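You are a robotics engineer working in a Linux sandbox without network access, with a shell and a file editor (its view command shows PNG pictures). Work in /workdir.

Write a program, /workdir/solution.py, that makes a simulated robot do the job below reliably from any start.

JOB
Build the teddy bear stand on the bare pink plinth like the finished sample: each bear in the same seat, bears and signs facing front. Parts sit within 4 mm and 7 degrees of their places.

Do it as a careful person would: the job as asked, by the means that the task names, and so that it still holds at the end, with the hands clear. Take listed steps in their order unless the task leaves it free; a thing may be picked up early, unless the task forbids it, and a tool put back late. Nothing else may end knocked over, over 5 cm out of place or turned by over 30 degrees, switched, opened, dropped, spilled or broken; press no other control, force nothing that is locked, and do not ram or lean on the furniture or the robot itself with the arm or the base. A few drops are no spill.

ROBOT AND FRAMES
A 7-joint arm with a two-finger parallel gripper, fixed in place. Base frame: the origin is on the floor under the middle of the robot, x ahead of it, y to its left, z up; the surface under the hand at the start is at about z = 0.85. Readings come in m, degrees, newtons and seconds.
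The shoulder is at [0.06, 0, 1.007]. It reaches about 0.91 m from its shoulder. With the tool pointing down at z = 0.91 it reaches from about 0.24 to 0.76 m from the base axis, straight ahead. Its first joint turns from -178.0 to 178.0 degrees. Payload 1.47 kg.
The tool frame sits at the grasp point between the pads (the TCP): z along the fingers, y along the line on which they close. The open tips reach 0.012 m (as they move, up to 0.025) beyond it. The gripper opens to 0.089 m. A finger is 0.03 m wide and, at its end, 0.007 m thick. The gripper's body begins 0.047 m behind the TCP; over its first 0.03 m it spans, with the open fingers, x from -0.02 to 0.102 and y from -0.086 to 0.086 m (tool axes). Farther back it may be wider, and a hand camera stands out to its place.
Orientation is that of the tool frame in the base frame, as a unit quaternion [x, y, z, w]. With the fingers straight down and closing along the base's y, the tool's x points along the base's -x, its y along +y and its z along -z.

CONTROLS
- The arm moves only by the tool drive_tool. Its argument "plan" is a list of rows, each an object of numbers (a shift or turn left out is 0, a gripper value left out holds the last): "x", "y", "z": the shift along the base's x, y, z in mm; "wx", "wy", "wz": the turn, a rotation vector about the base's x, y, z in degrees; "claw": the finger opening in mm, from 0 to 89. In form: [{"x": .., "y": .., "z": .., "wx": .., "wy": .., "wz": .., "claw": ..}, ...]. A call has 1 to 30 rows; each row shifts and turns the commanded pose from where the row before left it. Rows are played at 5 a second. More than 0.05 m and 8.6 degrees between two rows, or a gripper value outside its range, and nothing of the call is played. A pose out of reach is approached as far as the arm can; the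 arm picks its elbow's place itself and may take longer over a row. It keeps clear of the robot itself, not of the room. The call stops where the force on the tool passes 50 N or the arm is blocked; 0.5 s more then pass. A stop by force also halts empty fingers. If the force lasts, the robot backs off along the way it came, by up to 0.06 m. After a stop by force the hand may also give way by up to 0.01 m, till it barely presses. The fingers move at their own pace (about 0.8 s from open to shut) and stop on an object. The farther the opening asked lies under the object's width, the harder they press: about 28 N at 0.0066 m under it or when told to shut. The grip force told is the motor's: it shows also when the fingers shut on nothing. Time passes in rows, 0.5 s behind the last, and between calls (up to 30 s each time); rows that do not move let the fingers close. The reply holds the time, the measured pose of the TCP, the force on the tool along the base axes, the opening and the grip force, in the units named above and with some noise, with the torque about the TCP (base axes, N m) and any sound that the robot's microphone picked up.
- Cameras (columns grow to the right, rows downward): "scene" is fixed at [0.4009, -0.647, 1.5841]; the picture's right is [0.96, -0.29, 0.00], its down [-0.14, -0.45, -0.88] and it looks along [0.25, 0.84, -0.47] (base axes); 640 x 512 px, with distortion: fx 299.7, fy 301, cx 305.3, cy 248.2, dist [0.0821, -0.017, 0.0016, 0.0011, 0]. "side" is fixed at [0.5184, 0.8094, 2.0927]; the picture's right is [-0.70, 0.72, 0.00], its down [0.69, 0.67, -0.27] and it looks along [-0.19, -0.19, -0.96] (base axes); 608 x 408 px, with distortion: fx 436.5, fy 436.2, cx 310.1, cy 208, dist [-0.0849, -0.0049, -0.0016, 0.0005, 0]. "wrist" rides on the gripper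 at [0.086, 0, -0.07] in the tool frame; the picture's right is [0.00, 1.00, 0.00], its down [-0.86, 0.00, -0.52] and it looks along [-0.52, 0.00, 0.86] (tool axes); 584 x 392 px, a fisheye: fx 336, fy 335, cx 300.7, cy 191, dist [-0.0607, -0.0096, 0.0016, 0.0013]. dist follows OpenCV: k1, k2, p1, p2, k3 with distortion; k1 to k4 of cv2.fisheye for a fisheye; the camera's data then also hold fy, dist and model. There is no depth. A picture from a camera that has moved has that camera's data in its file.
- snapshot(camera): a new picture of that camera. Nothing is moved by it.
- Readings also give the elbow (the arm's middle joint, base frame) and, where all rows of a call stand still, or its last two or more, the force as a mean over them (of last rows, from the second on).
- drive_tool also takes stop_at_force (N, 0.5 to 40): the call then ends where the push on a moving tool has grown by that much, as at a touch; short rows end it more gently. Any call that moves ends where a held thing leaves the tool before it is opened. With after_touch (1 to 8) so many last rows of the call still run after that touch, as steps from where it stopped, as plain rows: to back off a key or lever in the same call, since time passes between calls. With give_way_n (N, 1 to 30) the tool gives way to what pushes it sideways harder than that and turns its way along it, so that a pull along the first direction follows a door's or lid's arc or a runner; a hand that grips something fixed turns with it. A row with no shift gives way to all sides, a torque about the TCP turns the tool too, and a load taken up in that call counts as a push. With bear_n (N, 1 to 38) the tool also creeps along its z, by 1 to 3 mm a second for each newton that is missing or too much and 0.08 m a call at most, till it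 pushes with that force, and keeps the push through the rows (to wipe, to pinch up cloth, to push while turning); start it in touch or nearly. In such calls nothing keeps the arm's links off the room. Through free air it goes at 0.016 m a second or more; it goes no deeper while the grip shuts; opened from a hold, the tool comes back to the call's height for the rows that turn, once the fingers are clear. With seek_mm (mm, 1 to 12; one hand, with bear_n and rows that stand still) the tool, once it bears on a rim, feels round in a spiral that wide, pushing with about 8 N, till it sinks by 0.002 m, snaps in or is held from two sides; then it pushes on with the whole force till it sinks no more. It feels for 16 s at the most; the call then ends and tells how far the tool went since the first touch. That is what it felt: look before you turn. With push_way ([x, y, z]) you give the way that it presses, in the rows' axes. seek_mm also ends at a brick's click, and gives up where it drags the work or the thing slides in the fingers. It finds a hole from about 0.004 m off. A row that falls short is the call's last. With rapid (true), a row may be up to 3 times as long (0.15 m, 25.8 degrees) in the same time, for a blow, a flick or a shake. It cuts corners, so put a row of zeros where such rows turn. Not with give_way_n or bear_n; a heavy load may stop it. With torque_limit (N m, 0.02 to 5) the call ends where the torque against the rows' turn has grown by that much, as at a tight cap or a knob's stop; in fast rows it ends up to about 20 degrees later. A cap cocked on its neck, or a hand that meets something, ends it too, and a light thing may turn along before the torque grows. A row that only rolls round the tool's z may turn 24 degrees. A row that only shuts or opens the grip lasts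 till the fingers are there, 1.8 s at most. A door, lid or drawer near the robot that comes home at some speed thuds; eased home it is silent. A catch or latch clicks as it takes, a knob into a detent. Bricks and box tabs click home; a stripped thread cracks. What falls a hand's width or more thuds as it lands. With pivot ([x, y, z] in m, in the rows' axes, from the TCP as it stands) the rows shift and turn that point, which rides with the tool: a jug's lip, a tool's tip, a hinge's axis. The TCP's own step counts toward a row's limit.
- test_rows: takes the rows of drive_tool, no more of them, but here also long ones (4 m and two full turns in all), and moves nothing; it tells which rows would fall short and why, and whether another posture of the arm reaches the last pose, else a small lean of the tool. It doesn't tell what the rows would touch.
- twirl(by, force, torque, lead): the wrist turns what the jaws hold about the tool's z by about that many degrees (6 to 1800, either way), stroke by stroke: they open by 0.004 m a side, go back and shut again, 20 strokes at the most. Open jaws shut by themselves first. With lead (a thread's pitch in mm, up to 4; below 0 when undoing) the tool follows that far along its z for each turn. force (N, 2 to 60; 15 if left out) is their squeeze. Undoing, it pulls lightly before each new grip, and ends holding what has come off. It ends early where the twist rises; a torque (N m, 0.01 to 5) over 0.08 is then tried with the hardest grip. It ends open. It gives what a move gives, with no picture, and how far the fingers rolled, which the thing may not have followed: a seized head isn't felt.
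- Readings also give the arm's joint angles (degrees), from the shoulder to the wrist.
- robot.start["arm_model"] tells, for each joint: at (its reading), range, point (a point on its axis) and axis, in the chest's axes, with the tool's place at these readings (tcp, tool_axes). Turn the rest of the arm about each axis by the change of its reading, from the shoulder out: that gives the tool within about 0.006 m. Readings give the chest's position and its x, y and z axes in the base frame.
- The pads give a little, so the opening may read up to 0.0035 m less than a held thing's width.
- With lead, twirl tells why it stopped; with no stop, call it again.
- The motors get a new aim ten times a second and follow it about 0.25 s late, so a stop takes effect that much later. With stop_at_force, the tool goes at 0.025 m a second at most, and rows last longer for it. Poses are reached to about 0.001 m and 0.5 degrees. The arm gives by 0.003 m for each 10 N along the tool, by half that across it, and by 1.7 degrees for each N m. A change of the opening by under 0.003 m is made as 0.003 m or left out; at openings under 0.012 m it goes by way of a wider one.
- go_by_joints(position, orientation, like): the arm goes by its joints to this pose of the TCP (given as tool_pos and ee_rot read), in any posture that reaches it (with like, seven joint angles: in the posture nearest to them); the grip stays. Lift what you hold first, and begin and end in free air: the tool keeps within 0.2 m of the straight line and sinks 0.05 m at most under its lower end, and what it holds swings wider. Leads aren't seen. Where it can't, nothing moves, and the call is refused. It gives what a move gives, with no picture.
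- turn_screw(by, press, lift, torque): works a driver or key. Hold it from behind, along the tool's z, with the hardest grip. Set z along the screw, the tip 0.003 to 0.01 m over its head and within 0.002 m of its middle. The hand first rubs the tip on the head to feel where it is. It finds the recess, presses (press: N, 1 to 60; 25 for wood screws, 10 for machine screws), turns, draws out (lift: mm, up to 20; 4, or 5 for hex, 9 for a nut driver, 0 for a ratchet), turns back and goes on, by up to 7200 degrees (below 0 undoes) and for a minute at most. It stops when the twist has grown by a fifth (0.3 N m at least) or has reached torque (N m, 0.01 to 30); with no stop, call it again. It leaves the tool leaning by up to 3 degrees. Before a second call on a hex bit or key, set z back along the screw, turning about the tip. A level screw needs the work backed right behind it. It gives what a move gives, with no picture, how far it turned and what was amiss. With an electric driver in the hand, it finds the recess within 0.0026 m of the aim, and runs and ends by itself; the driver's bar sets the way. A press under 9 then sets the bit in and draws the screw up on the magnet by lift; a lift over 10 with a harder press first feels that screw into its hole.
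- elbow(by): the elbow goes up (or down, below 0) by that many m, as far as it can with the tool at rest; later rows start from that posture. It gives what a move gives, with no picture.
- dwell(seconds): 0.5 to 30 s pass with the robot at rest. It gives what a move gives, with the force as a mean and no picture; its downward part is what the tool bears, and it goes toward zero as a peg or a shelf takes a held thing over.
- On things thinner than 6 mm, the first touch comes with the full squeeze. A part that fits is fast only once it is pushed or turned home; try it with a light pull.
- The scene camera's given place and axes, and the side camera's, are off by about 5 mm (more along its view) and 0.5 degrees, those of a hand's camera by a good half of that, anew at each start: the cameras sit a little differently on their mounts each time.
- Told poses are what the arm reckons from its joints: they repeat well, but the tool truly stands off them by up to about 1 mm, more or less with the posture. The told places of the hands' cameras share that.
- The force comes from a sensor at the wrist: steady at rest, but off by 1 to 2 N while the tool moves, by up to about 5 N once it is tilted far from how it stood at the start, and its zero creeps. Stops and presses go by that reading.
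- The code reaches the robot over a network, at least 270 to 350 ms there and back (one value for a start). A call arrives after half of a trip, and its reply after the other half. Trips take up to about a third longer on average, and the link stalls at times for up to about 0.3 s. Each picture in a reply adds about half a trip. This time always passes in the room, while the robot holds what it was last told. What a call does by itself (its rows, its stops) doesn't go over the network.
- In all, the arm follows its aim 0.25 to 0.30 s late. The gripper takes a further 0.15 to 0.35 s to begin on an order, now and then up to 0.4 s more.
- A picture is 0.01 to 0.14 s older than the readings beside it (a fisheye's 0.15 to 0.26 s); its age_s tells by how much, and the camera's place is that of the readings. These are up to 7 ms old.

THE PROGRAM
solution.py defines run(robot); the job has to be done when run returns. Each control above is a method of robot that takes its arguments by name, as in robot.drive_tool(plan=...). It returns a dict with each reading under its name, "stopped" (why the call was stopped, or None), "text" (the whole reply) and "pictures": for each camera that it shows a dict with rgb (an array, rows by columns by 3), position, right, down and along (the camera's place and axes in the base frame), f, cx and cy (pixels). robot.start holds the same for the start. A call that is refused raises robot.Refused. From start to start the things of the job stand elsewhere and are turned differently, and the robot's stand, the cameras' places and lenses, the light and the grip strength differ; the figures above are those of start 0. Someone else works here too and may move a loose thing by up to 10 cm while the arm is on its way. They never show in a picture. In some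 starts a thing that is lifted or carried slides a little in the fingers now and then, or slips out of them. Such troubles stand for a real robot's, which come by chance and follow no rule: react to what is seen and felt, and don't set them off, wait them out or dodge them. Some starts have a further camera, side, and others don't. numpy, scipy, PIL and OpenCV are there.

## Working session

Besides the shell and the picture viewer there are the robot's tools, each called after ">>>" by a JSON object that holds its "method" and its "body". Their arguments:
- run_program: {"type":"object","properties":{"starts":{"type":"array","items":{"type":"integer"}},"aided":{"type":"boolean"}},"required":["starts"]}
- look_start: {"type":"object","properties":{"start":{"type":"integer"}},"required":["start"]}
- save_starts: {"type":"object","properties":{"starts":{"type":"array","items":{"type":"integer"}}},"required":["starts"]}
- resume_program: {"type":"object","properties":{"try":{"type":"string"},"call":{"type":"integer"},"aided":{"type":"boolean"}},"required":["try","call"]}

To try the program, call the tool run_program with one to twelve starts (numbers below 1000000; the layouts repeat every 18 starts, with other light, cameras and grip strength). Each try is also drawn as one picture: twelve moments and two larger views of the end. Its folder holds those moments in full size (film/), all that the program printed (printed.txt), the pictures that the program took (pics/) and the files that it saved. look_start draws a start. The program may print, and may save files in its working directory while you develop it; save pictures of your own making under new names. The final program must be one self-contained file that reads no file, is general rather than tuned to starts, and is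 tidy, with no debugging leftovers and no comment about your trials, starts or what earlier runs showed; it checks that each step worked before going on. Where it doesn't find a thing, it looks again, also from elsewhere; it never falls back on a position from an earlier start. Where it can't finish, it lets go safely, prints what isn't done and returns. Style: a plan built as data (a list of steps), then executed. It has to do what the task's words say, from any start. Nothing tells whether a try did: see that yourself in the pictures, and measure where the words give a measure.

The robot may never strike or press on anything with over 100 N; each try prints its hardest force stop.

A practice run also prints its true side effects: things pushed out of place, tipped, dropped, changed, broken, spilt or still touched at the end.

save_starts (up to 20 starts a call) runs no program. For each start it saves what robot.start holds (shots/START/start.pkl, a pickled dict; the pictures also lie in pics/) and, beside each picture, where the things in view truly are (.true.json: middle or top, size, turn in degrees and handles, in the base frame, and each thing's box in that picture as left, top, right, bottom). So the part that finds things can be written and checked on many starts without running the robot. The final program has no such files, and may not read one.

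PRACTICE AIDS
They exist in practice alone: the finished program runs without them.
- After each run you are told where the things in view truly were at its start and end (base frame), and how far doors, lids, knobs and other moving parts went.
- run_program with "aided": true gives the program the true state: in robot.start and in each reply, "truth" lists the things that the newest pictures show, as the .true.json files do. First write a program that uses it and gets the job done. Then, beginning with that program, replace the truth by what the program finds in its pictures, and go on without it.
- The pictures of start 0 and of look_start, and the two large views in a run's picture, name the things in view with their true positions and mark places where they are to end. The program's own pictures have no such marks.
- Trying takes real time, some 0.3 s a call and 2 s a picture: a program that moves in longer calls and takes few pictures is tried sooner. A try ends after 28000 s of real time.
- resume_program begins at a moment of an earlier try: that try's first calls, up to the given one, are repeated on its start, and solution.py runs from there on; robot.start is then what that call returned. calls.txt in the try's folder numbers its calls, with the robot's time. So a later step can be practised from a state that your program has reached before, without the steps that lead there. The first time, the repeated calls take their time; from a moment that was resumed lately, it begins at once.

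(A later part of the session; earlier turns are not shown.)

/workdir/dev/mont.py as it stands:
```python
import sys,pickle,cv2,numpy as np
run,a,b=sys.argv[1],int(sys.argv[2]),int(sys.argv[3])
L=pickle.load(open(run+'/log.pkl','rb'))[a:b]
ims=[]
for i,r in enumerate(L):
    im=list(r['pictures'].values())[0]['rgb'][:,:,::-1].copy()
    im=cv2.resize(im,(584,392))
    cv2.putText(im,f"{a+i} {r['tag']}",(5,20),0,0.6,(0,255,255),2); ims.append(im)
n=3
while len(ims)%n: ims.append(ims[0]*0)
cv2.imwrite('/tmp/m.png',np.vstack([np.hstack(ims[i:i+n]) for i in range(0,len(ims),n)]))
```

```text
move err [ 24.8 -50.3  -2.6] [ 5.01 -0.76 -3.06] [-9.7, -13.7, 89.5, 91.9, 17.9, 59.6, -10.4] stopped in row 6: the arm was blocked (arm near the robot's body); the commanded pose is now the measured one [-1.6, 0.1, 1.9] 0.0888
go [ 21. -32.  -0. 134.   0.  52.  -0.] [21.1, -31.8, 0.2, 134.6, 0.2, 52.0, 0.0] [ 0.4 -0.7 -0.3] None 41.3
go [ 19.  -4.   0. 103.  -5.  80.  78.] [16.5, -4.2, 2.6, 102.8, -4.8, 80.4, 78.5] [-0.1  0.2  0.3] None 46.1
go [ 24.  -4.  -0. 103.   5.  80. -79.] [22.9, -4.3, 0.8, 103.1, 4.9, 80.2, -78.5] [-0.  -0.1  0.4] None 52.2

start 3: the program ran to its end; ended at 54 s after 34 calls; force stops 0; side effects: none; picture: runs/007_start3/film.png
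truly, at the start (base frame, m): bear stand plinth middle [0.385, 0.401, 0.863], turned -45.0 degrees; short post middle [0.343, 0.689, 0.887], turned 169.0 degrees; short post middle [0.098, 0.524, 0.887], turned -35.0 degrees; tall post middle [0.215, 0.608, 0.92], turned -52.0 degrees; long step middle [0.154, 0.55, 0.856], turned -44.0 degrees; square step middle [0.744, 0.013, 0.856], turned -134.0 degrees; heart sign middle [0.292, 0.607, 0.936], turned -52.0 degrees; sale sign middle [0.232, 0.682, 0.943], turned -52.0 degrees; pocket bear middle [0.633, 0.074, 0.887], turned -28.0 degrees; pocket bear middle [0.651, 0.216, 0.887], turned -41.0 degrees; pocket bear middle [0.488, 0.199, 0.887], turned -26.0 degrees; pocket bear middle [0.768, 0.14, 0.887], turned -80.0 degrees; pocket bear middle [0.554, 0.128, 0.887], turned -55.0 degrees; pocket bear middle [0.608, 0.321, 0.887], turned -42.0 degrees; little teddy bear middle [0.645, 0.46, 0.907]; post holder middle [0.237, 0.625, 0.862], turned -52.0 degrees
truly, at the end (base frame, m): bear stand plinth middle [0.385, 0.401, 0.863], turned -45.0 degrees; short post middle [0.343, 0.689, 0.887], turned 169.0 degrees; short post middle [0.098, 0.524, 0.887], turned -35.0 degrees; tall post middle [0.215, 0.608, 0.92], turned -52.0 degrees; long step middle [0.154, 0.55, 0.856], turned -44.0 degrees; square step middle [0.744, 0.013, 0.856], turned -134.0 degrees; heart sign middle [0.292, 0.607, 0.936], turned -52.0 degrees; sale sign middle [0.232, 0.682, 0.943], turned -52.0 degrees; pocket bear middle [0.633, 0.074, 0.887], turned -28.0 degrees; pocket bear middle [0.651, 0.216, 0.887], turned -41.0 degrees; pocket bear middle [0.488, 0.199, 0.887], turned -26.0 degrees; pocket bear middle [0.768, 0.14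, 0.887], turned -80.0 degrees; pocket bear middle [0.554, 0.128, 0.887], turned -55.0 degrees; pocket bear middle [0.608, 0.321, 0.887], turned -42.0 degrees; post holder middle [0.237, 0.625, 0.862], turned -52.0 degrees; little teddy bear middle [0.645, 0.46, 0.907]
go [-33. -39.  -0. 140.   0.  33.  -0.] [-33.1, -38.5, 0.0, 139.8, -0.1, 32.8, 0.0] [-0.3 -0.4  0.1] None 3.6
move err [0.1 0.9 0.1] [ 0.1  -0.47  0.05] [-32.8, -38.7, -0.1, 140.3, 0.3, 32.2, 0.0] None [0.0, 0.5, -0.5] 0.0887
move err [-0.2 -0.7 -0.3] [-0.07  0.25  0.16] [-24.9, 17.0, 7.8, 68.9, -3.0, 70.4, 1.3] None [-0.3, 0.5, -0.4] 0.0887
move err [ 0.3  0.  -0.5] [ 0.18 -0.21 -0.12] [-16.4, -39.0, 9.3, 139.9, 13.0, 33.0, -9.3] None [-0.5, 0.2, -0.6] 0.0887
move err [0.9 0.4 0.8] [-0.15  0.02  0.02] [-9.8, 18.4, 25.4, 68.3, -9.9, 71.1, 5.0] None [-0.2, 0.4, 0.0] 0.0887
move err [-0.9 -0.3 -1.4] [-0.05  0.13 -0.19] [-2.6, -41.4, 20.3, 139.0, 28.1, 36.5, -20.5] None [0.0, 0.5, -0.3] 0.0887
move err [0.  0.5 0.7] [0.36 0.01 0.07] [3.7, 21.4, 46.0, 68.8, -18.9, 71.8, 9.5] None [0.2, 0.4, 0.1] 0.0887
move err [ 0.1 -0.8 -0.6] [-0.15 -0.15  0.17] [11.2, -45.5, 29.5, 137.5, 42.3, 42.3, -31.0] None [0.0, 0.6, -0.4] 0.0887
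move err [-0.1  0.3 -0.3] [-0.07  0.03 -0.2 ] [22.3, 27.7, 64.2, 67.8, -31.2, 75.3, 15.3] None [-0.2, 0.8, -0.4] 0.0887
move err [-0.2 -0.4  0.7] [-0.26  0.03  0.01] [-57.4, 46.8, 148.4, 136.7, -45.5, 44.7, 32.8] None [-0.2, 0.4, -0.3] 0.0887
move err [-0.4  1.  -1. ] [-0.07 -0.3   0.36] [-48.9, -24.3, 125.3, 68.1, 24.6, 73.4, -12.5] None [-0.6, 0.8, -0.6] 0.0887
move err [ 1.2 -0.6  0.3] [-0.1   0.3  -0.23] [-38.4, 43.8, 153.6, 137.9, -37.4, 40.1, 27.6] None [-0.3, 0.3, -0.3] 0.0887
move err [-1.2  0.7 -0.3] [0.1  0.19 0.25] [75.8, 30.7, 70.5, 67.6, -36.1, 76.6, 17.1] None [-0.2, 0.6, 0.0] 0.0887
go [ 51. -19.  -0. 125.   0.  50.  -0.] [49.2, -19.0, 1.5, 124.4, 0.8, 49.6, -0.7] [0.  0.4 0.2] None 40.9
go [49.  8. -0. 88. -5. 82. 79.] [42.7, 8.3, 6.9, 88.3, -5.9, 82.5, 79.1] [ 0.3 -0.5  0.1] None 46.0
go [ 53.   8.   0.  88.   5.  82. -79.] [46.7, 8.3, 6.9, 88.4, 3.8, 82.1, -78.0] [ 0.4 -0.  -0.2] None 52.0

start 4: the program ran to its end; ended at 54 s after 34 calls; force stops 0; side effects: none; picture: runs/007_start4/film.png
truly, at the start (base frame, m): bear stand plinth middle [0.313, 0.385, 0.863], turned -41.0 degrees; short post middle [0.23, 0.636, 0.887], turned 51.0 degrees; short post middle [0.125, 0.382, 0.887], turned 55.0 degrees; tall post middle [0.113, 0.566, 0.92], turned -50.0 degrees; long step middle [0.032, 0.531, 0.856], turned -50.0 degrees; square step middle [0.742, -0.042, 0.856], turned -153.0 degrees; heart sign middle [0.19, 0.568, 0.936], turned -50.0 degrees; sale sign middle [0.128, 0.641, 0.943], turned -50.0 degrees; pocket bear middle [0.573, 0.019, 0.887], turned -31.0 degrees; pocket bear middle [0.568, 0.2, 0.887], turned -14.0 degrees; pocket bear middle [0.407, 0.166, 0.887], turned -27.0 degrees; pocket bear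 middle [0.677, 0.179, 0.887], turned -39.0 degrees; pocket bear middle [0.539, 0.102, 0.887], turned 42.0 degrees; pocket bear middle [0.508, 0.319, 0.887], turned -45.0 degrees; little teddy bear middle [0.539, 0.424, 0.907]; little teddy bear middle [0.671, 0.308, 0.907]
truly, at the end (base frame, m): bear stand plinth middle [0.313, 0.385, 0.863], turned -41.0 degrees; short post middle [0.23, 0.636, 0.887], turned 51.0 degrees; short post middle [0.125, 0.382, 0.887], turned 55.0 degrees; tall post middle [0.113, 0.566, 0.92], turned -50.0 degrees; long step middle [0.032, 0.531, 0.856], turned -50.0 degrees; square step middle [0.742, -0.042, 0.856], turned -153.0 degrees; heart sign middle [0.19, 0.568, 0.936], turned -50.0 degrees; sale sign middle [0.128, 0.641, 0.943], turned -50.0 degrees; pocket bear middle [0.573, 0.019, 0.887], turned -31.0 degrees; pocket bear middle [0.568, 0.2, 0.887], turned -14.0 degrees; pocket bear middle [0.407, 0.166, 0.887], turned -27.0 degrees; pocket bear middle [0.677, 0.179, 0.887], turned -39.0 degrees; pocket bear middle [0.539, 0.102, 0.887], turned 42.0 degrees; pocket bear middle [0.508, 0.319, 0.887], turned -45.0 degrees; little teddy bear middle [0.539, 0.424, 0.907]; post holder middle [0.134, 0.584, 0.862], turned -50.0 degrees
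go [-27. -38.  -0. 140.   0.  33.  -0.] [-28.0, -38.4, 0.5, 139.8, 1.0, 32.7, -0.8] [ 0.3 -0.2 -0.3] None 3.7
move err [-0.5  0.6  0.1] [-0.09 -0.25  0.16] [-28.0, -38.8, 0.6, 140.4, 0.9, 32.1, -0.8] None [0.0, 0.1, 0.4] 0.0888
move err [ 0.3 -0.2 -0.1] [-0.33 -0.14 -0.14] [-20.6, 16.6, 9.6, 69.6, -3.9, 69.8, 2.0] None [-0.2, 0.2, 0.4] 0.0888
move err [-0.9  0.   0.2] [-0.01  0.31 -0.07] [-12.0, -39.2, 10.3, 139.5, 13.9, 34.0, -10.1] None [-0.1, -0.1, -0.1] 0.0888
move err [0.8 0.4 0.6] [-0.01 -0.21 -0.13] [-5.5, 18.2, 27.0, 69.1, -10.5, 70.5, 5.4] None [-0.3, -0.1, 0.1] 0.0888
move err [-0.5 -0.6 -0.6] [0.11 0.1  0.05] [3.1, -41.3, 20.1, 138.8, 28.3, 36.6, -20.8] None [-0.1, 0.0, -0.5] 0.0888
move err [ 0.6  0.3 -0.3] [-0.43  0.15  0.17] [9.9, 22.1, 46.2, 67.9, -20.0, 72.9, 9.6] None [-0.3, 0.0, -0.2] 0.0888
move err [ 0.2 -0.5  0.1] [ 0.4  -0.09  0.01] [16.7, -45.7, 29.7, 137.6, 43.0, 42.1, -31.0] None [-0.2, -0.2, -0.4] 0.0888
move err [ 0.7  0.7 -0.1] [-0.19  0.25 -0.12] [28.4, 28.2, 64.2, 67.1, -31.4, 75.9, 15.2] None [-0.1, -0.1, -0.3] 0.0888
move err [-0.2 -0.9  0.4] [ 0.41 -0.23  0.2 ] [34.5, -50.4, 35.1, 136.5, 52.3, 48.2, -37.5] None [-0.6, 0.0, -0.5] 0.0888
move err [-0.2  1.   0.3] [-0.4  -0.36 -0.13] [60.0, 25.7, 57.3, 67.0, -27.1, 74.9, 13.1] None [-0.3, 0.0, -0.2] 0.0888
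move err [ 0.  -1.2 -0.6] [0.42 0.26 0.07] [113.9, -39.0, -1.0, 140.6, -1.3, 31.9, 1.0] None [-0.5, -0.1, -0.7] 0.0888
move err [ 88.4 -44.9  -8.7] [ 7.83  4.67 -5.74] [159.4, -11.1, -33.1, 106.5, -11.4, 50.2, 8.7] None [-0.2, -0.2, -0.3] 0.0888
go [ 57. -30.  -0. 133.   0.  52.  -0.] [55.5, -30.2, 1.0, 133.2, 0.7, 52.1, -0.6] [-0.2 -0.7 -0.1] None 42.1
go [ 54.  -3.   0. 101.  -5.  80.  79.] [50.2, -2.6, 4.1, 101.1, -4.7, 80.6, 78.5] [ 0.5  0.7 -0.5] None 46.6
go [ 59.  -3.  -0. 102.   5.  80. -79.] [53.0, -3.0, 5.7, 101.8, 5.2, 80.1, -78.7] [ 0.2 -0.2 -0.4] None 52.5

start 5: the program ran to its end; ended at 57 s after 34 calls; force stops 0; side effects: none; picture: runs/007_start5/film.png
truly, at the start (base frame, m): bear stand plinth middle [0.277, 0.427, 0.863], turned -50.0 degrees; short post middle [0.031, 0.786, 0.887], turned 35.0 degrees; short post middle [0.287, 0.647, 0.887], turned -157.0 degrees; tall post middle [0.124, 0.653, 0.92], turned -45.0 degrees; long step middle [0.038, 0.599, 0.856], turned 146.0 degrees; square step middle [0.626, 0.025, 0.856], turned -108.0 degrees; heart sign middle [0.201, 0.661, 0.936], turned -45.0 degrees; sale sign middle [0.133, 0.729, 0.943], turned -45.0 degrees; pocket bear middle [0.535, 0.071, 0.887], turned -34.0 degrees; pocket bear middle [0.532, 0.256, 0.887], turned -47.0 degrees; pocket bear middle [0.398, 0.231, 0.887], turned -26.0 degrees; pocket bear middle [0.605, 0.206, 0.887], turned 142.0 degrees; pocket bear middle [0.454, 0.17, 0.887], turned -41.0 degrees; pocket bear middle [0.506, 0.357, 0.887], turned -65.0 degrees; little teddy bear middle [0.539, 0.495, 0.907]; little teddy bear middle [0.671, 0.378, 0.907]
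truly, at the end (base frame, m): bear stand plinth middle [0.277, 0.427, 0.863], turned -50.0 degrees; short post middle [0.031, 0.786, 0.887], turned 35.0 degrees; short post middle [0.287, 0.647, 0.887], turned -157.0 degrees; tall post middle [0.124, 0.653, 0.92], turned -45.0 degrees; long step middle [0.038, 0.599, 0.856], turned 146.0 degrees; square step middle [0.626, 0.025, 0.856], turned -108.0 degrees; heart sign middle [0.201, 0.661, 0.936], turned -45.0 degrees; sale sign middle [0.133, 0.729, 0.943], turned -45.0 degrees; pocket bear middle [0.535, 0.071, 0.887], turned -34.0 degrees; pocket bear middle [0.532, 0.256, 0.887], turned -47.0 degrees; pocket bear middle [0.398, 0.231, 0.887], turned -26.0 degrees; pocket bear middle [0.605, 0.206, 0.887], turned 142.0 degrees; pocket bear middle [0.454, 0.17, 0.887], turned -41.0 degrees; pocket bear middle [0.506, 0.357, 0.887], turned -65.0 degrees; post holder middle [0.144, 0.673, 0.862], turned -45.0 degrees; little teddy bear middle [0.539, 0.495, 0.907]
go [-21. -39.  -0. 140.  -0.  33.   0.] [-21.7, -38.6, 0.6, 140.0, 1.2, 32.5, -0.9] [-0.1  0.1  0. ] None 3.8
move err [ 0.2 -0.4 -0.1] [ 0.12 -0.01 -0.29] [-22.1, -38.4, 1.0, 139.9, 0.9, 32.5, -0.4] None [0.3, -0.2, 0.3] 0.0889
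move err [-0.5  0.4  0.5] [-0.38 -0.15  0.41] [-14.5, 16.6, 10.0, 69.7, -3.8, 69.9, 1.5] None [-0.1, -0.2, 0.4] 0.0889
move err [ 0.1 -0.2 -0.1] [ 0.28  0.03 -0.09] [-5.8, -39.1, 10.4, 139.6, 14.8, 33.6, -10.7] None [0.2, 0.1, 0.3] 0.0889
move err [ 0.7 -0.1  0.9] [-0.3   0.23  0.09] [0.4, 18.8, 28.0, 68.0, -11.1, 71.6, 5.3] None [0.2, -0.3, 0.3] 0.0889
move err [-0.7 -0.6 -0.9] [ 0.03 -0.14 -0.18] [8.8, -41.7, 20.8, 139.0, 28.8, 36.5, -20.9] None [0.1, 0.1, 0.3] 0.0889
move err [ 1.  -0.1 -0.1] [ 0.3   0.4  -0.02] [14.9, 22.0, 47.3, 68.6, -19.7, 72.2, 9.9] None [-0.2, -0.1, 0.1] 0.0889
move err [ 0.3 -1.2  0.2] [ 0.11 -0.21 -0.06] [22.1, -46.1, 30.2, 137.3, 43.3, 42.9, -31.4] None [0.3, -0.3, -0.3] 0.0889
move err [ 0.7  0.8 -0.2] [-0.35 -0.04  0.05] [34.8, 28.2, 64.3, 67.0, -31.7, 76.0, 15.0] None [-0.2, 0.1, 0.0] 0.0889
move err [-0.4 -0.9  0.7] [0.31 0.07 0.02] [43.3, -49.1, 33.9, 136.7, 50.1, 46.8, -35.7] None [0.1, 0.0, 0.0] 0.0889
move err [-0.3  0.8 -0.3] [-0.48  0.09 -0.16] [65.0, 26.4, 59.5, 67.2, -28.1, 75.1, 13.8] None [0.7, -0.1, 0.3] 0.0889
move err [0.4 3.5 0.5] [ 0.31 -0.26 -0.21] [-9.5, 50.1, 144.1, 135.7, -53.2, 49.1, 37.8] None [-0.3, -0.3, -0.2] 0.0889
move err [ 0.2  0.2 -0.5] [-0.28  0.16  0.01] [87.6, 30.9, 71.1, 67.5, -36.4, 77.1, 17.4] None [-0.3, 0.1, -0.1] 0.0889
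go [ 63. -26.  -0. 131.   0.  51.  -0.] [60.7, -26.4, 1.9, 130.5, 1.5, 50.8, -1.3] [0.1 0.7 0.2] None 43.0
go [61.  1.  0. 97. -5. 81. 79.] [56.9, 0.8, 4.0, 97.3, -4.8, 80.9, 78.4] [ 0.  -0.  -0.2] None 48.3
go [ 65.   1.  -0.  97.   5.  81. -79.] [55.3, 0.7, 10.1, 97.5, 4.7, 80.7, -78.5] [0.2 0.2 0.3] None 54.4

start 6: the program ran to its end; ended at 55 s after 34 calls; force stops 0; side effects: none; picture: runs/007_start6/film.png
truly, at the start (base frame, m): bear stand plinth middle [0.426, 0.361, 0.863], turned -52.0 degrees; short post middle [0.147, 0.474, 0.887], turned 40.0 degrees; short post middle [0.434, 0.582, 0.887], turned -35.0 degrees; tall post middle [0.25, 0.557, 0.92], turned -42.0 degrees; long step middle [0.189, 0.515, 0.856], turned -44.0 degrees; square step middle [0.728, -0.034, 0.856], turned -154.0 degrees; heart sign middle [0.326, 0.57, 0.936], turned -42.0 degrees; sale sign middle [0.255, 0.634, 0.943], turned -42.0 degrees; pocket bear middle [0.697, 0.064, 0.887], turned 144.0 degrees; pocket bear middle [0.67, 0.172, 0.887], turned -13.0 degrees; pocket bear middle [0.534, 0.154, 0.887], turned -28.0 degrees; pocket bear middle [0.78, 0.135, 0.887], turned -81.0 degrees; pocket bear middle [0.608, 0.103, 0.887], turned -68.0 degrees; pocket bear middle [0.583, 0.234, 0.887], turned -48.0 degrees
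truly, at the end (base frame, m): bear stand plinth middle [0.426, 0.361, 0.863], turned -52.0 degrees; short post middle [0.147, 0.474, 0.887], turned 40.0 degrees; short post middle [0.434, 0.582, 0.887], turned -35.0 degrees; tall post middle [0.25, 0.557, 0.92], turned -42.0 degrees; long step middle [0.189, 0.515, 0.856], turned -44.0 degrees; square step middle [0.728, -0.034, 0.856], turned -154.0 degrees; heart sign middle [0.326, 0.57, 0.936], turned -42.0 degrees; sale sign middle [0.255, 0.634, 0.943], turned -42.0 degrees; pocket bear middle [0.697, 0.064, 0.887], turned 144.0 degrees; pocket bear middle [0.67, 0.172, 0.887], turned -13.0 degrees; pocket bear middle [0.534, 0.154, 0.887], turned -28.0 degrees; pocket bear middle [0.78, 0.135, 0.887], turned -81.0 degrees; pocket bear middle [0.608, 0.103, 0.887], turned -68.0 degrees; pocket bear middle [0.583, 0.234, 0.887], turned -48.0 degrees; post holder middle [0.269, 0.578, 0.862], turned -42.0 degrees; little teddy bear middle [0.68, 0.424, 0.907]
go [-39. -39.  -0. 140.  -0.  33.   0.] [-39.2, -38.4, -0.2, 139.8, 0.0, 32.8, -0.2] [ 0.4 -0.2 -0.2] None 3.6
move err [-0.2  0.3  0.5] [-0.15 -0.1  -0.14] [-39.5, -38.7, 0.2, 140.1, -0.2, 32.4, 0.4] None [-0.1, 0.2, 0.1] 0.0887
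move err [-0.1 -0.1 -0.6] [ 0.16 -0.18  0.04] [-31.4, 16.6, 7.7, 69.6, -2.6, 69.9, 1.3] None [0.2, 0.0, 0.4] 0.0887
move err [-0.4  0.3  0. ] [-0.18 -0.15 -0.27] [-23.9, -39.4, 10.3, 140.0, 13.8, 33.2, -10.0] None [-0.3, 0.2, -0.1] 0.0887
move err [-0.6 -0.4  0.1] [0.09 0.46 0.23] [-17.5, 18.3, 26.7, 68.6, -10.0, 71.2, 4.9] None [-0.3, 0.0, 0.2] 0.0887
move err [-0.4 -0.2 -0.2] [ 0.19 -0.   -0.28] [-9.7, -41.5, 20.7, 138.9, 28.9, 36.5, -20.8] None [0.0, -0.3, 0.3] 0.0887
move err [ 0.5  1.  -1. ] [ 0.04 -0.17  0.1 ] [-3.7, 21.8, 47.7, 69.1, -20.2, 71.7, 10.1] None [0.3, -0.1, -0.3] 0.0887
move err [ 0.  -0.9  1.1] [-0.04  0.06 -0.05] [3.8, -45.8, 30.0, 137.1, 43.1, 43.0, -31.3] None [0.4, 0.0, -0.2] 0.0887
move err [-0.1  0.2 -1.2] [ 0.16 -0.1  -0.34] [15.0, 27.7, 65.2, 68.5, -31.7, 74.9, 15.7] None [0.3, -0.6, 0.1] 0.0887
move err [-0.1  0.1  0.8] [-0.17 -0.24  0.32] [-64.1, 46.7, 148.5, 136.8, -45.3, 44.3, 32.2] None [0.0, -0.3, 0.3] 0.0887
move err [-1.3 -0.1 -0.6] [0.   0.02 0.17] [-54.8, -24.0, 125.0, 68.6, 24.5, 73.2, -12.2] None [-0.2, -0.5, 0.1] 0.0887
move err [1.5 0.1 0.4] [-0.06  0.23 -0.37] [-44.8, 43.7, 153.5, 137.8, -37.5, 40.1, 27.6] None [0.6, -0.3, 0.3] 0.0887
move err [-1.   0.   0.3] [0.05 0.08 0.2 ] [69.3, 30.5, 70.6, 67.7, -36.0, 76.7, 17.1] None [-0.3, 0.1, 0.0] 0.0887
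go [ 45. -19.  -0. 125.  -0.  50.   0.] [42.9, -19.4, 1.6, 124.8, 0.8, 49.6, -0.5] [-0.4  0.8 -0.2] None 42.1
go [43.  8. -0. 89. -5. 82. 79.] [39.9, 7.9, 3.0, 88.7, -5.4, 82.3, 78.9] [0.4 0.5 0.6] None 47.4
go [ 47.   8.   0.  89.   5.  82. -79.] [38.8, 8.0, 8.6, 88.7, 3.7, 82.4, -77.9] [-0.3 -0.3 -0.2] None 53.4

start 7: the program ran to its end; ended at 55 s after 34 calls; force stops 0; side effects: none; picture: runs/007_start7/film.png
truly, at the start (base frame, m): bear stand plinth middle [0.384, 0.334, 0.863], turned -137.0 degrees; short post middle [0.24, 0.374, 0.887], turned 49.0 degrees; short post middle [0.341, 0.522, 0.887], turned 106.0 degrees; tall post middle [0.203, 0.586, 0.92], turned -49.0 degrees; long step middle [0.137, 0.488, 0.856], turned -50.0 degrees; square step middle [0.811, 0.171, 0.856], turned 28.0 degrees; heart sign middle [0.28, 0.589, 0.936], turned -49.0 degrees; sale sign middle [0.217, 0.661, 0.943], turned -49.0 degrees; pocket bear middle [0.675, -0.027, 0.887], turned -36.0 degrees; pocket bear middle [0.673, 0.172, 0.887], turned -88.0 degrees; pocket bear middle [0.483, 0.173, 0.887], turned -85.0 degrees; pocket bear middle [0.75, 0.045, 0.887], turned -62.0 degrees; pocket bear middle [0.625, 0.082, 0.887], turned -44.0 degrees; pocket bear middle [0.566, 0.228, 0.887], turned -78.0 degrees; little teddy bear middle [0.645, 0.389, 0.907]
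truly, at the end (base frame, m): bear stand plinth middle [0.384, 0.334, 0.863], turned -137.0 degrees; short post middle [0.24, 0.374, 0.887], turned 49.0 degrees; short post middle [0.341, 0.522, 0.887], turned 106.0 degrees; tall post middle [0.203, 0.586, 0.92], turned -49.0 degrees; long step middle [0.137, 0.488, 0.856], turned -50.0 degrees; square step middle [0.811, 0.171, 0.856], turned 28.0 degrees; heart sign middle [0.28, 0.589, 0.936], turned -49.0 degrees; sale sign middle [0.217, 0.661, 0.943], turned -49.0 degrees; pocket bear middle [0.675, -0.027, 0.887], turned -36.0 degrees; pocket bear middle [0.673, 0.172, 0.887], turned -88.0 degrees; pocket bear middle [0.483, 0.173, 0.887], turned -85.0 degrees; pocket bear middle [0.75, 0.045, 0.887], turned -62.0 degrees; pocket bear middle [0.625, 0.082, 0.887], turned -44.0 degrees; pocket bear middle [0.566, 0.228, 0.887], turned -78.0 degrees; little teddy bear middle [0.645, 0.389, 0.907]; post holder middle [0.224, 0.604, 0.862], turned -49.0 degrees
go [-38. -39.  -0. 140.   0.  33.  -0.] [-38.7, -38.6, 0.4, 140.2, 0.6, 32.1, -0.5] [-0.2 -0.9  0.4] None 3.7
move err [-0.   1.  -1.1] [ 0.38  0.06 -0.01] [-38.6, -38.5, 0.4, 139.9, 0.8, 32.9, -0.4] None [-0.3, -0.5, 0.4] 0.0887
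move err [ 0.3  0.  -0.1] [-0.19  0.2   0.24] [-30.5, 17.0, 8.4, 68.9, -3.3, 70.4, 1.4] None [-0.3, -0.2, 0.2] 0.0887
move err [-0.3  0.2  0.4] [ 0.21 -0.25 -0.12] [-23.0, -39.3, 10.5, 139.8, 14.6, 33.4, -10.5] None [-0.3, 0.1, 0.2] 0.0887
move err [ 0.5 -0.   0.9] [-0.34  0.2  -0.08] [-16.2, 18.5, 27.2, 68.3, -10.8, 71.3, 5.4] None [-0.2, -0.2, 0.1] 0.0887
move err [-0.5 -0.5 -0.9] [0.24 0.02 0.11] [-8.7, -41.6, 20.8, 138.9, 29.7, 36.7, -21.8] None [0.1, -0.4, -0.7] 0.0887
move err [0.8 0.2 0.1] [-0.24 -0.07 -0.01] [-2.2, 22.3, 48.0, 68.1, -20.9, 72.7, 10.2] None [0.2, -0.3, -0.1] 0.0887
move err [ 0.3 -0.4  0.5] [ 0.16 -0.21  0.05] [4.9, -46.0, 30.2, 137.3, 43.6, 42.8, -31.6] None [0.4, -0.4, -1.3] 0.0887
move err [-1.1  0.8 -0.2] [0.15 0.25 0.03] [15.7, 28.9, 67.3, 68.0, -33.1, 75.7, 16.1] None [-0.2, 0.1, -0.4] 0.0887
move err [-0.4 -0.3 -0.2] [-0.1  -0.1  -0.26] [-60.1, 47.9, 147.1, 136.6, -48.1, 46.0, 34.8] None [0.4, -0.1, -0.9] 0.0887
move err [0.3 0.7 0.6] [ 0.16 -0.06  0.05] [-52.4, -25.2, 122.1, 68.1, 26.6, 73.9, -13.1] None [0.3, 0.1, -0.7] 0.0887
move err [ 0.6 -1.2 -0.5] [-0.14  0.12  0.27] [-39.5, 45.2, 151.0, 137.5, -40.7, 42.0, 29.3] None [0.3, 0.0, -1.1] 0.0887
move err [-0.3  0.2 -0.1] [ 0.05 -0.06  0.02] [71.8, 29.0, 67.3, 67.8, -33.6, 75.9, 16.2] None [0.2, 0.2, -0.6] 0.0887
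go [ 46. -29.  -0. 133.  -0.  52.   0.] [44.4, -29.1, 1.3, 132.4, 0.7, 51.9, -0.4] [-0.   0.3  0.2] None 41.6
go [ 44.  -2.   0. 100.  -5.  80.  79.] [39.6, -1.9, 3.9, 100.4, -4.7, 80.4, 78.4] [0.5 0.3 0. ] None 46.8
go [ 48.  -2.  -0. 100.   5.  80. -79.] [41.9, -2.1, 6.1, 100.7, 5.1, 80.2, -78.6] [ 0.2  0.2 -0.4] None 52.8

start 8: the program ran to its end; ended at 52 s after 34 calls; force stops 0; side effects: none; picture: runs/007_start8/film.png
truly, at the start (base frame, m): bear stand plinth middle [0.412, 0.345, 0.863], turned -43.0 degrees; short post middle [0.389, 0.579, 0.887], turned -50.0 degrees; short post middle [0.385, 0.64, 0.887], turned -112.0 degrees; tall post middle [0.229, 0.516, 0.92], turned -40.0 degrees; long step middle [0.151, 0.456, 0.856], turned -49.0 degrees; square step middle [0.762, -0.143, 0.856], turned 19.0 degrees; heart sign middle [0.304, 0.531, 0.936], turned -40.0 degrees; sale sign middle [0.231, 0.593, 0.943], turned -40.0 degrees; pocket bear middle [0.669, -0.037, 0.887], turned -10.0 degrees; pocket bear middle [0.663, 0.15, 0.887], turned -18.0 degrees; pocket bear middle [0.519, 0.147, 0.887], turned -25.0 degrees; pocket bear middle [0.786, 0.107, 0.887], turned -27.0 degrees; pocket bear middle [0.618, 0.047, 0.887], turned -78.0 degrees; pocket bear middle [0.602, 0.222, 0.887], turned -49.0 degrees
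truly, at the end (base frame, m): bear stand plinth middle [0.412, 0.345, 0.863], turned -43.0 degrees; short post middle [0.389, 0.579, 0.887], turned -50.0 degrees; short post middle [0.385, 0.64, 0.887], turned -112.0 degrees; tall post middle [0.229, 0.516, 0.92], turned -40.0 degrees; long step middle [0.151, 0.456, 0.856], turned -49.0 degrees; square step middle [0.762, -0.143, 0.856], turned 19.0 degrees; heart sign middle [0.304, 0.531, 0.936], turned -40.0 degrees; sale sign middle [0.231, 0.593, 0.943], turned -40.0 degrees; pocket bear middle [0.669, -0.037, 0.887], turned -10.0 degrees; pocket bear middle [0.663, 0.15, 0.887], turned -18.0 degrees; pocket bear middle [0.519, 0.147, 0.887], turned -25.0 degrees; pocket bear middle [0.786, 0.107, 0.887], turned -27.0 degrees; pocket bear middle [0.618, 0.047, 0.887], turned -78.0 degrees; pocket bear middle [0.602, 0.222, 0.887], turned -49.0 degrees; post holder middle [0.247, 0.537, 0.862], turned -40.0 degrees; little teddy bear middle [0.645, 0.389, 0.907]
go [-40. -39.  -0. 140.  -0.  33.   0.] [-39.8, -38.5, 0.1, 139.9, 0.4, 32.7, -0.4] [-0.1  0.  -0.3] None 3.5
move err [-0.3 -0.1 -0.2] [0.16 0.01 0.  ] [-39.8, -38.5, 0.1, 139.9, 0.5, 32.7, -0.3] None [0.2, -0.8, 1.5] 0.0888
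move err [-0.2  0.1  1. ] [-0.59 -0.15 -0.18] [-31.7, 16.3, 8.2, 70.0, -3.5, 69.5, 1.9] None [-0.1, -0.7, 1.3] 0.0888
move err [-0.2  0.2 -0.4] [ 0.26 -0.05  0.09] [-22.9, -39.1, 9.2, 139.8, 13.5, 33.2, -10.0] None [0.3, -1.5, 2.1] 0.0888
move err [ 0.9 -0.3 -0.3] [-0.06  0.21  0.03] [-16.1, 18.4, 24.8, 68.4, -9.7, 71.1, 4.8] None [0.0, -0.9, 1.4] 0.0888
move err [-0.6  0.2 -0.2] [ 0.1  -0.28  0.21] [-9.2, -41.5, 20.2, 139.1, 28.7, 36.3, -21.1] None [0.7, -1.7, 2.1] 0.0888
move err [ 0.5 -0.5  0.3] [ 0.04  0.09 -0.06] [-3.2, 21.9, 46.8, 68.4, -19.8, 72.4, 9.9] None [0.4, -1.4, 0.7] 0.0888
move err [-0.2  0.3  0.5] [-0.27 -0.1  -0.15] [3.0, -46.0, 30.6, 137.0, 43.2, 43.1, -31.1] None [1.3, -1.4, 1.9] 0.0888
move err [ 1.  -0.  -1.2] [-0.    0.32  0.11] [15.1, 28.3, 65.3, 67.7, -31.8, 75.5, 15.2] None [0.9, -0.6, 0.7] 0.0888
move err [-1.6 -0.5  0.9] [ 0.54 -0.13 -0.22] [22.4, -50.5, 35.1, 136.6, 52.1, 48.1, -36.8] None [1.5, -0.3, 0.5] 0.0888
move err [0.2 0.3 0.4] [-0.32 -0.13  0.31] [-49.9, -29.8, 112.0, 66.9, 34.4, 77.0, -16.6] None [0.3, -0.2, 0.6] 0.0888
move err [ 0.3 -0.6 -0.8] [ 0.05  0.14 -0.14] [54.6, -48.1, 32.9, 136.9, 48.1, 45.6, -34.4] None [1.2, 0.2, -0.3] 0.0888
move err [-0.2  0.6 -0.3] [-0.09 -0.17 -0.17] [85.4, 20.5, 40.0, 68.4, -16.6, 71.9, 8.4] None [0.2, 0.4, -0.9] 0.0888
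go [ 44. -24.  -0. 128.   0.  50.  -0.] [43.1, -23.6, 1.4, 128.4, 0.6, 50.1, -0.1] [-0.9  1.8 -0.2] None 39.3
move err [ 1.2 -1.9 -0.4] [ 0.07 -0.04 -0.12] [43.0, -23.9, 1.0, 128.6, 0.7, 50.1, -0.7] None [0.2, -1.0, 1.3] 0.0888
go [42.  4. -0. 94. -5. 81. 79.] [38.6, 3.9, 3.9, 93.6, -5.2, 81.8, 78.9] [0.6 0.1 0.2] None 44.4
go [ 46.   4.   0.  94.   5.  81. -79.] [35.1, 3.7, 11.9, 94.0, 4.2, 81.4, -78.0] [ 0.  -0.  -0.3] None 50.1

start 9: the program ran to its end; ended at 50 s after 34 calls; force stops 0; side effects: none; picture: runs/007_start9/film.png
truly, at the start (base frame, m): bear stand plinth middle [0.379, 0.33, 0.863], turned -45.0 degrees; short post middle [0.398, 0.632, 0.887], turned -163.0 degrees; short post middle [0.432, 0.475, 0.887], turned -49.0 degrees; tall post middle [0.213, 0.569, 0.92], turned -44.0 degrees; long step middle [0.149, 0.507, 0.856], turned -35.0 degrees; square step middle [0.741, -0.113, 0.856], turned -85.0 degrees; heart sign middle [0.289, 0.578, 0.936], turned -44.0 degrees; sale sign middle [0.221, 0.645, 0.943], turned -44.0 degrees; pocket bear middle [0.665, 0.009, 0.887], turned -35.0 degrees; pocket bear middle [0.664, 0.166, 0.887], turned -42.0 degrees; pocket bear middle [0.533, 0.145, 0.887], turned -44.0 degrees; pocket bear middle [0.717, 0.08, 0.887], turned -76.0 degrees; pocket bear middle [0.577, 0.053, 0.887], turned -51.0 degrees; pocket bear middle [0.627, 0.254, 0.887], turned 41.0 degrees; post holder middle [0.233, 0.589, 0.862], turned -44.0 degrees; little teddy bear middle [0.311, 0.72, 0.904]
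truly, at the end (base frame, m): bear stand plinth middle [0.379, 0.33, 0.863], turned -45.0 degrees; short post middle [0.398, 0.632, 0.887], turned -163.0 degrees; short post middle [0.432, 0.475, 0.887], turned -49.0 degrees; tall post middle [0.213, 0.569, 0.92], turned -44.0 degrees; long step middle [0.149, 0.507, 0.856], turned -35.0 degrees; square step middle [0.741, -0.113, 0.856], turned -85.0 degrees; heart sign middle [0.289, 0.578, 0.936], turned -44.0 degrees; sale sign middle [0.221, 0.645, 0.943], turned -44.0 degrees; pocket bear middle [0.665, 0.009, 0.887], turned -35.0 degrees; pocket bear middle [0.664, 0.166, 0.887], turned -42.0 degrees; pocket bear middle [0.533, 0.145, 0.887], turned -44.0 degrees; pocket bear middle [0.717, 0.08, 0.887], turned -76.0 degrees; pocket bear middle [0.577, 0.053, 0.887], turned -51.0 degrees; pocket bear middle [0.627, 0.254, 0.887], turned 41.0 degrees; little teddy bear middle [0.645, 0.389, 0.907]; post holder middle [0.233, 0.589, 0.862], turned -44.0 degrees
go [-38. -39.   0. 140.  -0.  33.   0.] [-38.2, -38.4, 0.1, 139.8, 0.2, 32.7, 0.0] [-0.3 -0.6  0.2] None 3.1
move err [0.1 0.2 0.1] [0.06 0.06 0.02] [-38.2, -38.4, 0.2, 139.8, 0.2, 32.7, -0.1] None [0.5, -0.7, -0.6] 0.0888
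move err [-0.   0.6 -0.5] [-0.37 -0.1   0.13] [-30.0, 16.4, 8.0, 69.9, -3.1, 69.6, 1.5] None [0.1, -0.7, -0.2] 0.0888
move err [-0.3 -0.1 -1. ] [0.21 0.01 0.14] [-23.0, -39.2, 10.5, 139.7, 15.0, 33.6, -11.2] None [0.3, 0.1, -0.7] 0.0888
move err [-0.4  0.5  0.4] [-0.09 -0.02 -0.24] [-16.6, 18.1, 27.6, 69.1, -10.8, 70.7, 5.7] None [-0.2, -0.3, -0.4] 0.0888
move err [ 0.1 -0.4  0.3] [-0.05  0.23  0.02] [-9.0, -41.4, 21.0, 138.4, 29.4, 37.2, -21.7] None [0.0, -0.1, -0.8] 0.0888
move err [ 0.4  0.5 -0.3] [ 0.26 -0.07 -0.11] [-2.8, 21.9, 48.3, 69.1, -20.3, 71.9, 10.3] None [0.0, 0.3, -0.8] 0.0888
move err [-0.3 -0.8  0.4] [-0.1  -0.1   0.14] [4.8, -46.0, 30.2, 137.2, 43.7, 43.2, -31.9] None [0.1, 0.3, 0.1] 0.0888
move err [ 0.4  0.6 -1.1] [-0.09 -0.05  0.01] [16.3, 29.2, 67.0, 67.5, -33.6, 76.2, 16.1] None [-0.3, -0.2, 0.0] 0.0888
move err [-0.8 -1.   1. ] [ 0.16 -0.07  0.11] [-60.7, 47.9, 147.5, 136.8, -47.4, 45.4, 34.0] None [-0.1, 0.3, 0.0] 0.0888
move err [0.3 0.5 0.1] [-0.07  0.15  0.15] [-52.6, -25.4, 122.2, 67.7, 27.0, 74.3, -13.3] None [-0.4, 0.0, 0.1] 0.0888
move err [ 0.4 -0.1 -0.3] [-0.04 -0.11 -0.29] [-39.4, 44.9, 151.2, 137.4, -41.3, 42.0, 30.2] None [-0.2, 0.5, 0.3] 0.0888
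move err [-0.3  0.2  0.4] [0.16 0.27 0.07] [71.3, 29.5, 68.5, 67.8, -34.2, 76.0, 16.3] None [-0.6, 0.2, 0.2] 0.0888
go [ 46. -31.   0. 134.  -0.  52.   0.] [44.6, -30.7, 1.0, 133.8, 1.1, 51.7, -0.7] [ 0.3 -0.7 -0.6] None 38.3
go [ 44.  -3.   0. 102.  -5.  80.  79.] [40.2, -3.3, 3.4, 102.0, -4.7, 80.2, 78.3] [-0.2 -0.3 -0.4] None 42.6
go [ 48.  -3.  -0. 102.   5.  80. -79.] [43.8, -3.2, 4.5, 101.8, 5.1, 80.4, -78.7] [-0.8  0.5  0.6] None 48.4

start 10: the program ran to its end; ended at 53 s after 34 calls; force stops 0; side effects: none; picture: runs/007_start10/film.png
truly, at the start (base frame, m): bear stand plinth middle [0.295, 0.366, 0.863], turned -45.0 degrees; short post middle [0.091, 0.761, 0.887], turned -173.0 degrees; short post middle [0.32, 0.553, 0.887], turned -119.0 degrees; tall post middle [0.12, 0.581, 0.92], turned -64.0 degrees; long step middle [0.05, 0.495, 0.856], turned -44.0 degrees; square step middle [0.652, 0.03, 0.856], turned -155.0 degrees; heart sign middle [0.195, 0.564, 0.936], turned -64.0 degrees; sale sign middle [0.153, 0.65, 0.943], turned -64.0 degrees; pocket bear middle [0.541, 0.049, 0.887], turned -31.0 degrees; pocket bear middle [0.55, 0.184, 0.887], turned -14.0 degrees; pocket bear middle [0.385, 0.191, 0.887], turned -26.0 degrees; pocket bear middle [0.675, 0.137, 0.887], turned -39.0 degrees; pocket bear middle [0.474, 0.125, 0.887], turned -76.0 degrees; pocket bear middle [0.481, 0.281, 0.887], turned -70.0 degrees; post holder middle [0.145, 0.593, 0.862], turned -64.0 degrees
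truly, at the end (base frame, m): bear stand plinth middle [0.295, 0.366, 0.863], turned -45.0 degrees; short post middle [0.091, 0.761, 0.887], turned -173.0 degrees; short post middle [0.32, 0.553, 0.887], turned -119.0 degrees; tall post middle [0.12, 0.581, 0.92], turned -64.0 degrees; long step middle [0.05, 0.495, 0.856], turned -44.0 degrees; square step middle [0.652, 0.03, 0.856], turned -155.0 degrees; heart sign middle [0.195, 0.564, 0.936], turned -64.0 degrees; sale sign middle [0.153, 0.65, 0.943], turned -64.0 degrees; pocket bear middle [0.541, 0.049, 0.887], turned -31.0 degrees; pocket bear middle [0.55, 0.184, 0.887], turned -14.0 degrees; pocket bear middle [0.385, 0.191, 0.887], turned -26.0 degrees; pocket bear middle [0.675, 0.137, 0.887], turned -39.0 degrees; pocket bear middle [0.474, 0.125, 0.887], turned -76.0 degrees; pocket bear middle [0.481, 0.281, 0.887], turned -70.0 degrees; post holder middle [0.145, 0.593, 0.862], turned -64.0 degrees; little teddy bear middle [0.539, 0.424, 0.907]
go [-27. -39.  -0. 140.   0.  33.  -0.] [-25.9, -38.6, -0.6, 140.1, -1.2, 32.4, 0.8] [-0.5  0.   0.2] None 3.1
move err [ 0.7 -0.4 -0.4] [ 0.57  0.01 -0.07] [-25.5, -38.2, -1.1, 139.7, -0.7, 32.8, 0.6] None [-0.6, -0.3, 0.1] 0.0888
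move err [-0.7  0.5  0.3] [-0.11 -0.26  0.36] [-17.8, 16.2, 6.7, 70.1, -2.3, 69.5, 0.8] None [-0.1, -0.2, 0.2] 0.0888
move err [ 0.1 -0.1  0. ] [-0.24  0.31 -0.15] [-10.8, -39.0, 9.9, 139.5, 13.1, 33.7, -9.6] None [-0.6, -0.4, 0.2] 0.0888
move err [ 0.2 -0.2 -0.2] [ 0.28  0.06 -0.08] [-4.5, 18.0, 26.2, 69.2, -9.7, 70.5, 5.0] None [-0.1, -0.2, 0.1] 0.0888
move err [ 0.1  0.3 -0.8] [-0.11 -0.01 -0.27] [4.3, -41.1, 19.9, 138.9, 27.3, 36.1, -19.7] None [0.1, -0.2, -0.1] 0.0888
move err [0.7 0.  0.1] [0.19 0.08 0.33] [10.1, 21.3, 45.6, 68.9, -18.6, 71.7, 9.1] None [0.2, -0.1, 0.0] 0.0888
move err [-0.   0.1  0.4] [ 0.07 -0.26  0.05] [17.7, -45.4, 29.5, 137.4, 42.2, 42.0, -30.6] None [-0.2, 0.2, -0.5] 0.0888
move err [ 0.5 -0.5 -0.2] [ 0.01  0.04 -0.27] [28.3, 27.4, 64.2, 68.2, -31.0, 75.0, 15.2] None [0.1, 0.1, 0.0] 0.0888
move err [-0.6  0.2  0.2] [0.09 0.08 0.16] [34.0, -50.5, 35.5, 136.0, 52.9, 49.3, -37.7] None [0.2, 0.4, -0.3] 0.0888
move err [ 0.2  0.  -0.1] [-0.26 -0.1  -0.36] [68.8, 20.9, 42.2, 68.4, -17.6, 72.1, 9.0] None [0.4, 0.1, -0.2] 0.0888
move err [-0.3 -0.   0. ] [ 0.23 -0.13  0.31] [117.1, -38.7, -3.1, 140.2, -4.4, 32.3, 2.9] None [0.5, 1.0, -0.2] 0.0888
move err [ 89.  -44.3  -8. ] [ 7.79  4.67 -5.72] [159.6, -11.2, -32.6, 106.5, -11.5, 50.2, 8.8] None [0.0, 0.1, -0.7] 0.0888
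go [ 57. -36.  -0. 137.  -0.  54.   0.] [56.0, -35.6, 1.0, 137.0, 0.9, 53.5, -0.6] [ 0.1 -0.1 -0.2] None 40.5
go [ 55.  -8.   0. 107.  -5.  80.  78.] [52.1, -7.8, 2.6, 106.8, -4.6, 80.0, 78.0] [-0.3  0.2  0.1] None 44.8
go [ 60.  -8.  -0. 107.   5.  80. -78.] [60.4, -7.8, -0.7, 106.8, 4.8, 80.0, -78.3] [-0.3  0.2 -0.1] None 50.6

start 11: the program ran to its end; ended at 53 s after 34 calls; force stops 0; side effects: none; picture: runs/007_start11/film.png
truly, at the start (base frame, m): bear stand plinth middle [0.401, 0.382, 0.863], turned -53.0 degrees; short post middle [0.426, 0.678, 0.887], turned 36.0 degrees; short post middle [0.54, 0.543, 0.887], turned 132.0 degrees; tall post middle [0.233, 0.583, 0.92], turned -52.0 degrees; long step middle [0.131, 0.575, 0.856], turned -46.0 degrees; square step middle [0.777, 0.039, 0.856], turned 146.0 degrees; heart sign middle [0.309, 0.583, 0.936], turned -52.0 degrees; sale sign middle [0.25, 0.658, 0.943], turned -52.0 degrees; pocket bear middle [0.666, 0.026, 0.887], turned -46.0 degrees; pocket bear middle [0.678, 0.236, 0.887], turned -19.0 degrees; pocket bear middle [0.504, 0.193, 0.887], turned 40.0 degrees; pocket bear middle [0.745, 0.149, 0.887], turned -49.0 degrees; pocket bear middle [0.593, 0.143, 0.887], turned -50.0 degrees; pocket bear middle [0.588, 0.266, 0.887], turned -39.0 degrees
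truly, at the end (base frame, m): bear stand plinth middle [0.401, 0.382, 0.863], turned -53.0 degrees; short post middle [0.426, 0.678, 0.887], turned 36.0 degrees; short post middle [0.54, 0.543, 0.887], turned 132.0 degrees; tall post middle [0.233, 0.583, 0.92], turned -52.0 degrees; long step middle [0.131, 0.575, 0.856], turned -46.0 degrees; square step middle [0.777, 0.039, 0.856], turned 146.0 degrees; heart sign middle [0.309, 0.583, 0.936], turned -52.0 degrees; sale sign middle [0.25, 0.658, 0.943], turned -52.0 degrees; pocket bear middle [0.666, 0.026, 0.887], turned -46.0 degrees; pocket bear middle [0.678, 0.236, 0.887], turned -19.0 degrees; pocket bear middle [0.504, 0.193, 0.887], turned 40.0 degrees; pocket bear middle [0.745, 0.149, 0.887], turned -49.0 degrees; pocket bear middle [0.593, 0.143, 0.887], turned -50.0 degrees; pocket bear middle [0.588, 0.266, 0.887], turned -39.0 degrees; post holder middle [0.255, 0.601, 0.862], turned -52.0 degrees; little teddy bear middle [0.645, 0.46, 0.907]
go [-36. -39.  -0. 140.   0.  33.  -0.] [-35.8, -38.5, 0.1, 140.0, -0.1, 32.4, 0.0] [ 0.2 -0.2 -0.1] None 3.6
move err [ 0.  -0.3  0. ] [ 0.35 -0.13 -0.02] [-35.6, -38.4, -0.2, 139.8, 0.3, 32.7, -0.1] None [-0.2, -0.1, 0.1] 0.0888
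move err [ 0.5  1.  -0.3] [ 0.04  0.02 -0.03] [-27.3, 16.7, 7.5, 69.3, -2.8, 70.1, 1.5] None [-0.1, -0.1, 0.3] 0.0888
move err [-0.6 -0.1 -0.5] [ 0.03 -0.04  0.04] [-18.9, -39.2, 9.1, 139.9, 12.7, 33.2, -9.3] None [0.1, -0.2, 0.1] 0.0888
move err [-0.1 -0.   0.8] [-0.29 -0.19  0.14] [-12.3, 17.8, 24.7, 69.2, -9.5, 70.5, 4.6] None [-0.1, -0.1, 0.3] 0.0888
move err [-0.  -0.3 -0.8] [ 0.08 -0.03 -0.07] [-5.2, -41.2, 20.1, 138.9, 28.1, 36.4, -20.5] None [0.0, -0.1, 0.3] 0.0888
move err [ 0.9  0.9 -0.2] [-0.08  0.18  0.  ] [1.7, 22.0, 45.6, 67.9, -19.4, 72.6, 9.7] None [0.0, -0.1, 0.0] 0.0888
move err [-0.6 -1.5  0.9] [ 0.05 -0.26 -0.09] [8.4, -45.8, 29.5, 137.5, 42.4, 42.4, -30.8] None [0.1, -0.1, 0.4] 0.0888
move err [ 0.7  0.7 -0.9] [-0.25  0.13 -0.1 ] [20.0, 28.1, 64.0, 67.3, -31.5, 75.8, 15.2] None [0.2, -0.1, 0.1] 0.0888
move err [ 0.2 -1.   0.9] [0.23 0.3  0.31] [25.6, -50.2, 34.9, 136.2, 52.6, 49.1, -37.9] None [0.1, -0.3, 0.9] 0.0888
move err [-0.6  0.6 -0.1] [-0.16 -0.21 -0.04] [-46.9, -28.4, 115.0, 67.3, 31.8, 75.8, -15.2] None [-0.4, 0.1, 0.8] 0.0888
move err [ 0.4 -0.5 -0.5] [ 0.22  0.08 -0.02] [-34.5, 46.3, 149.5, 137.5, -44.3, 42.8, 32.0] None [0.2, 0.0, 0.1] 0.0888
move err [-0.4  0.1  0.2] [-0.03  0.1  -0.01] [73.2, 30.6, 70.4, 67.4, -36.1, 76.9, 17.2] None [0.0, 0.1, 0.1] 0.0888
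go [ 48. -20.  -0. 125.  -0.  50.   0.] [46.5, -20.0, 1.3, 125.2, 0.7, 49.8, -0.6] [ 0.7 -1.3  0.6] None 40.9
go [46.  7. -0. 89. -5. 82. 79.] [39.9, 7.7, 7.0, 88.9, -6.0, 82.7, 79.4] [-0.2 -0.1  0.7] None 45.4
go [ 50.   7.   0.  89.   5.  82. -79.] [46.6, 7.4, 3.9, 89.4, 4.4, 82.1, -78.1] [ 0.2 -0.5 -0.5] None 51.4
```

```bash
cd /workdir; ls runs; python3 dev/mont.py $(ls -d runs/*start1 | tail -1) 0 15
```

```text
002_start7
003_start0
004_start0
005_start0
006_start0
007_start0
007_start1
007_start10
007_start11
007_start2
007_start3
007_start4
007_start5
007_start6
007_start7
007_start8
007_start9
```

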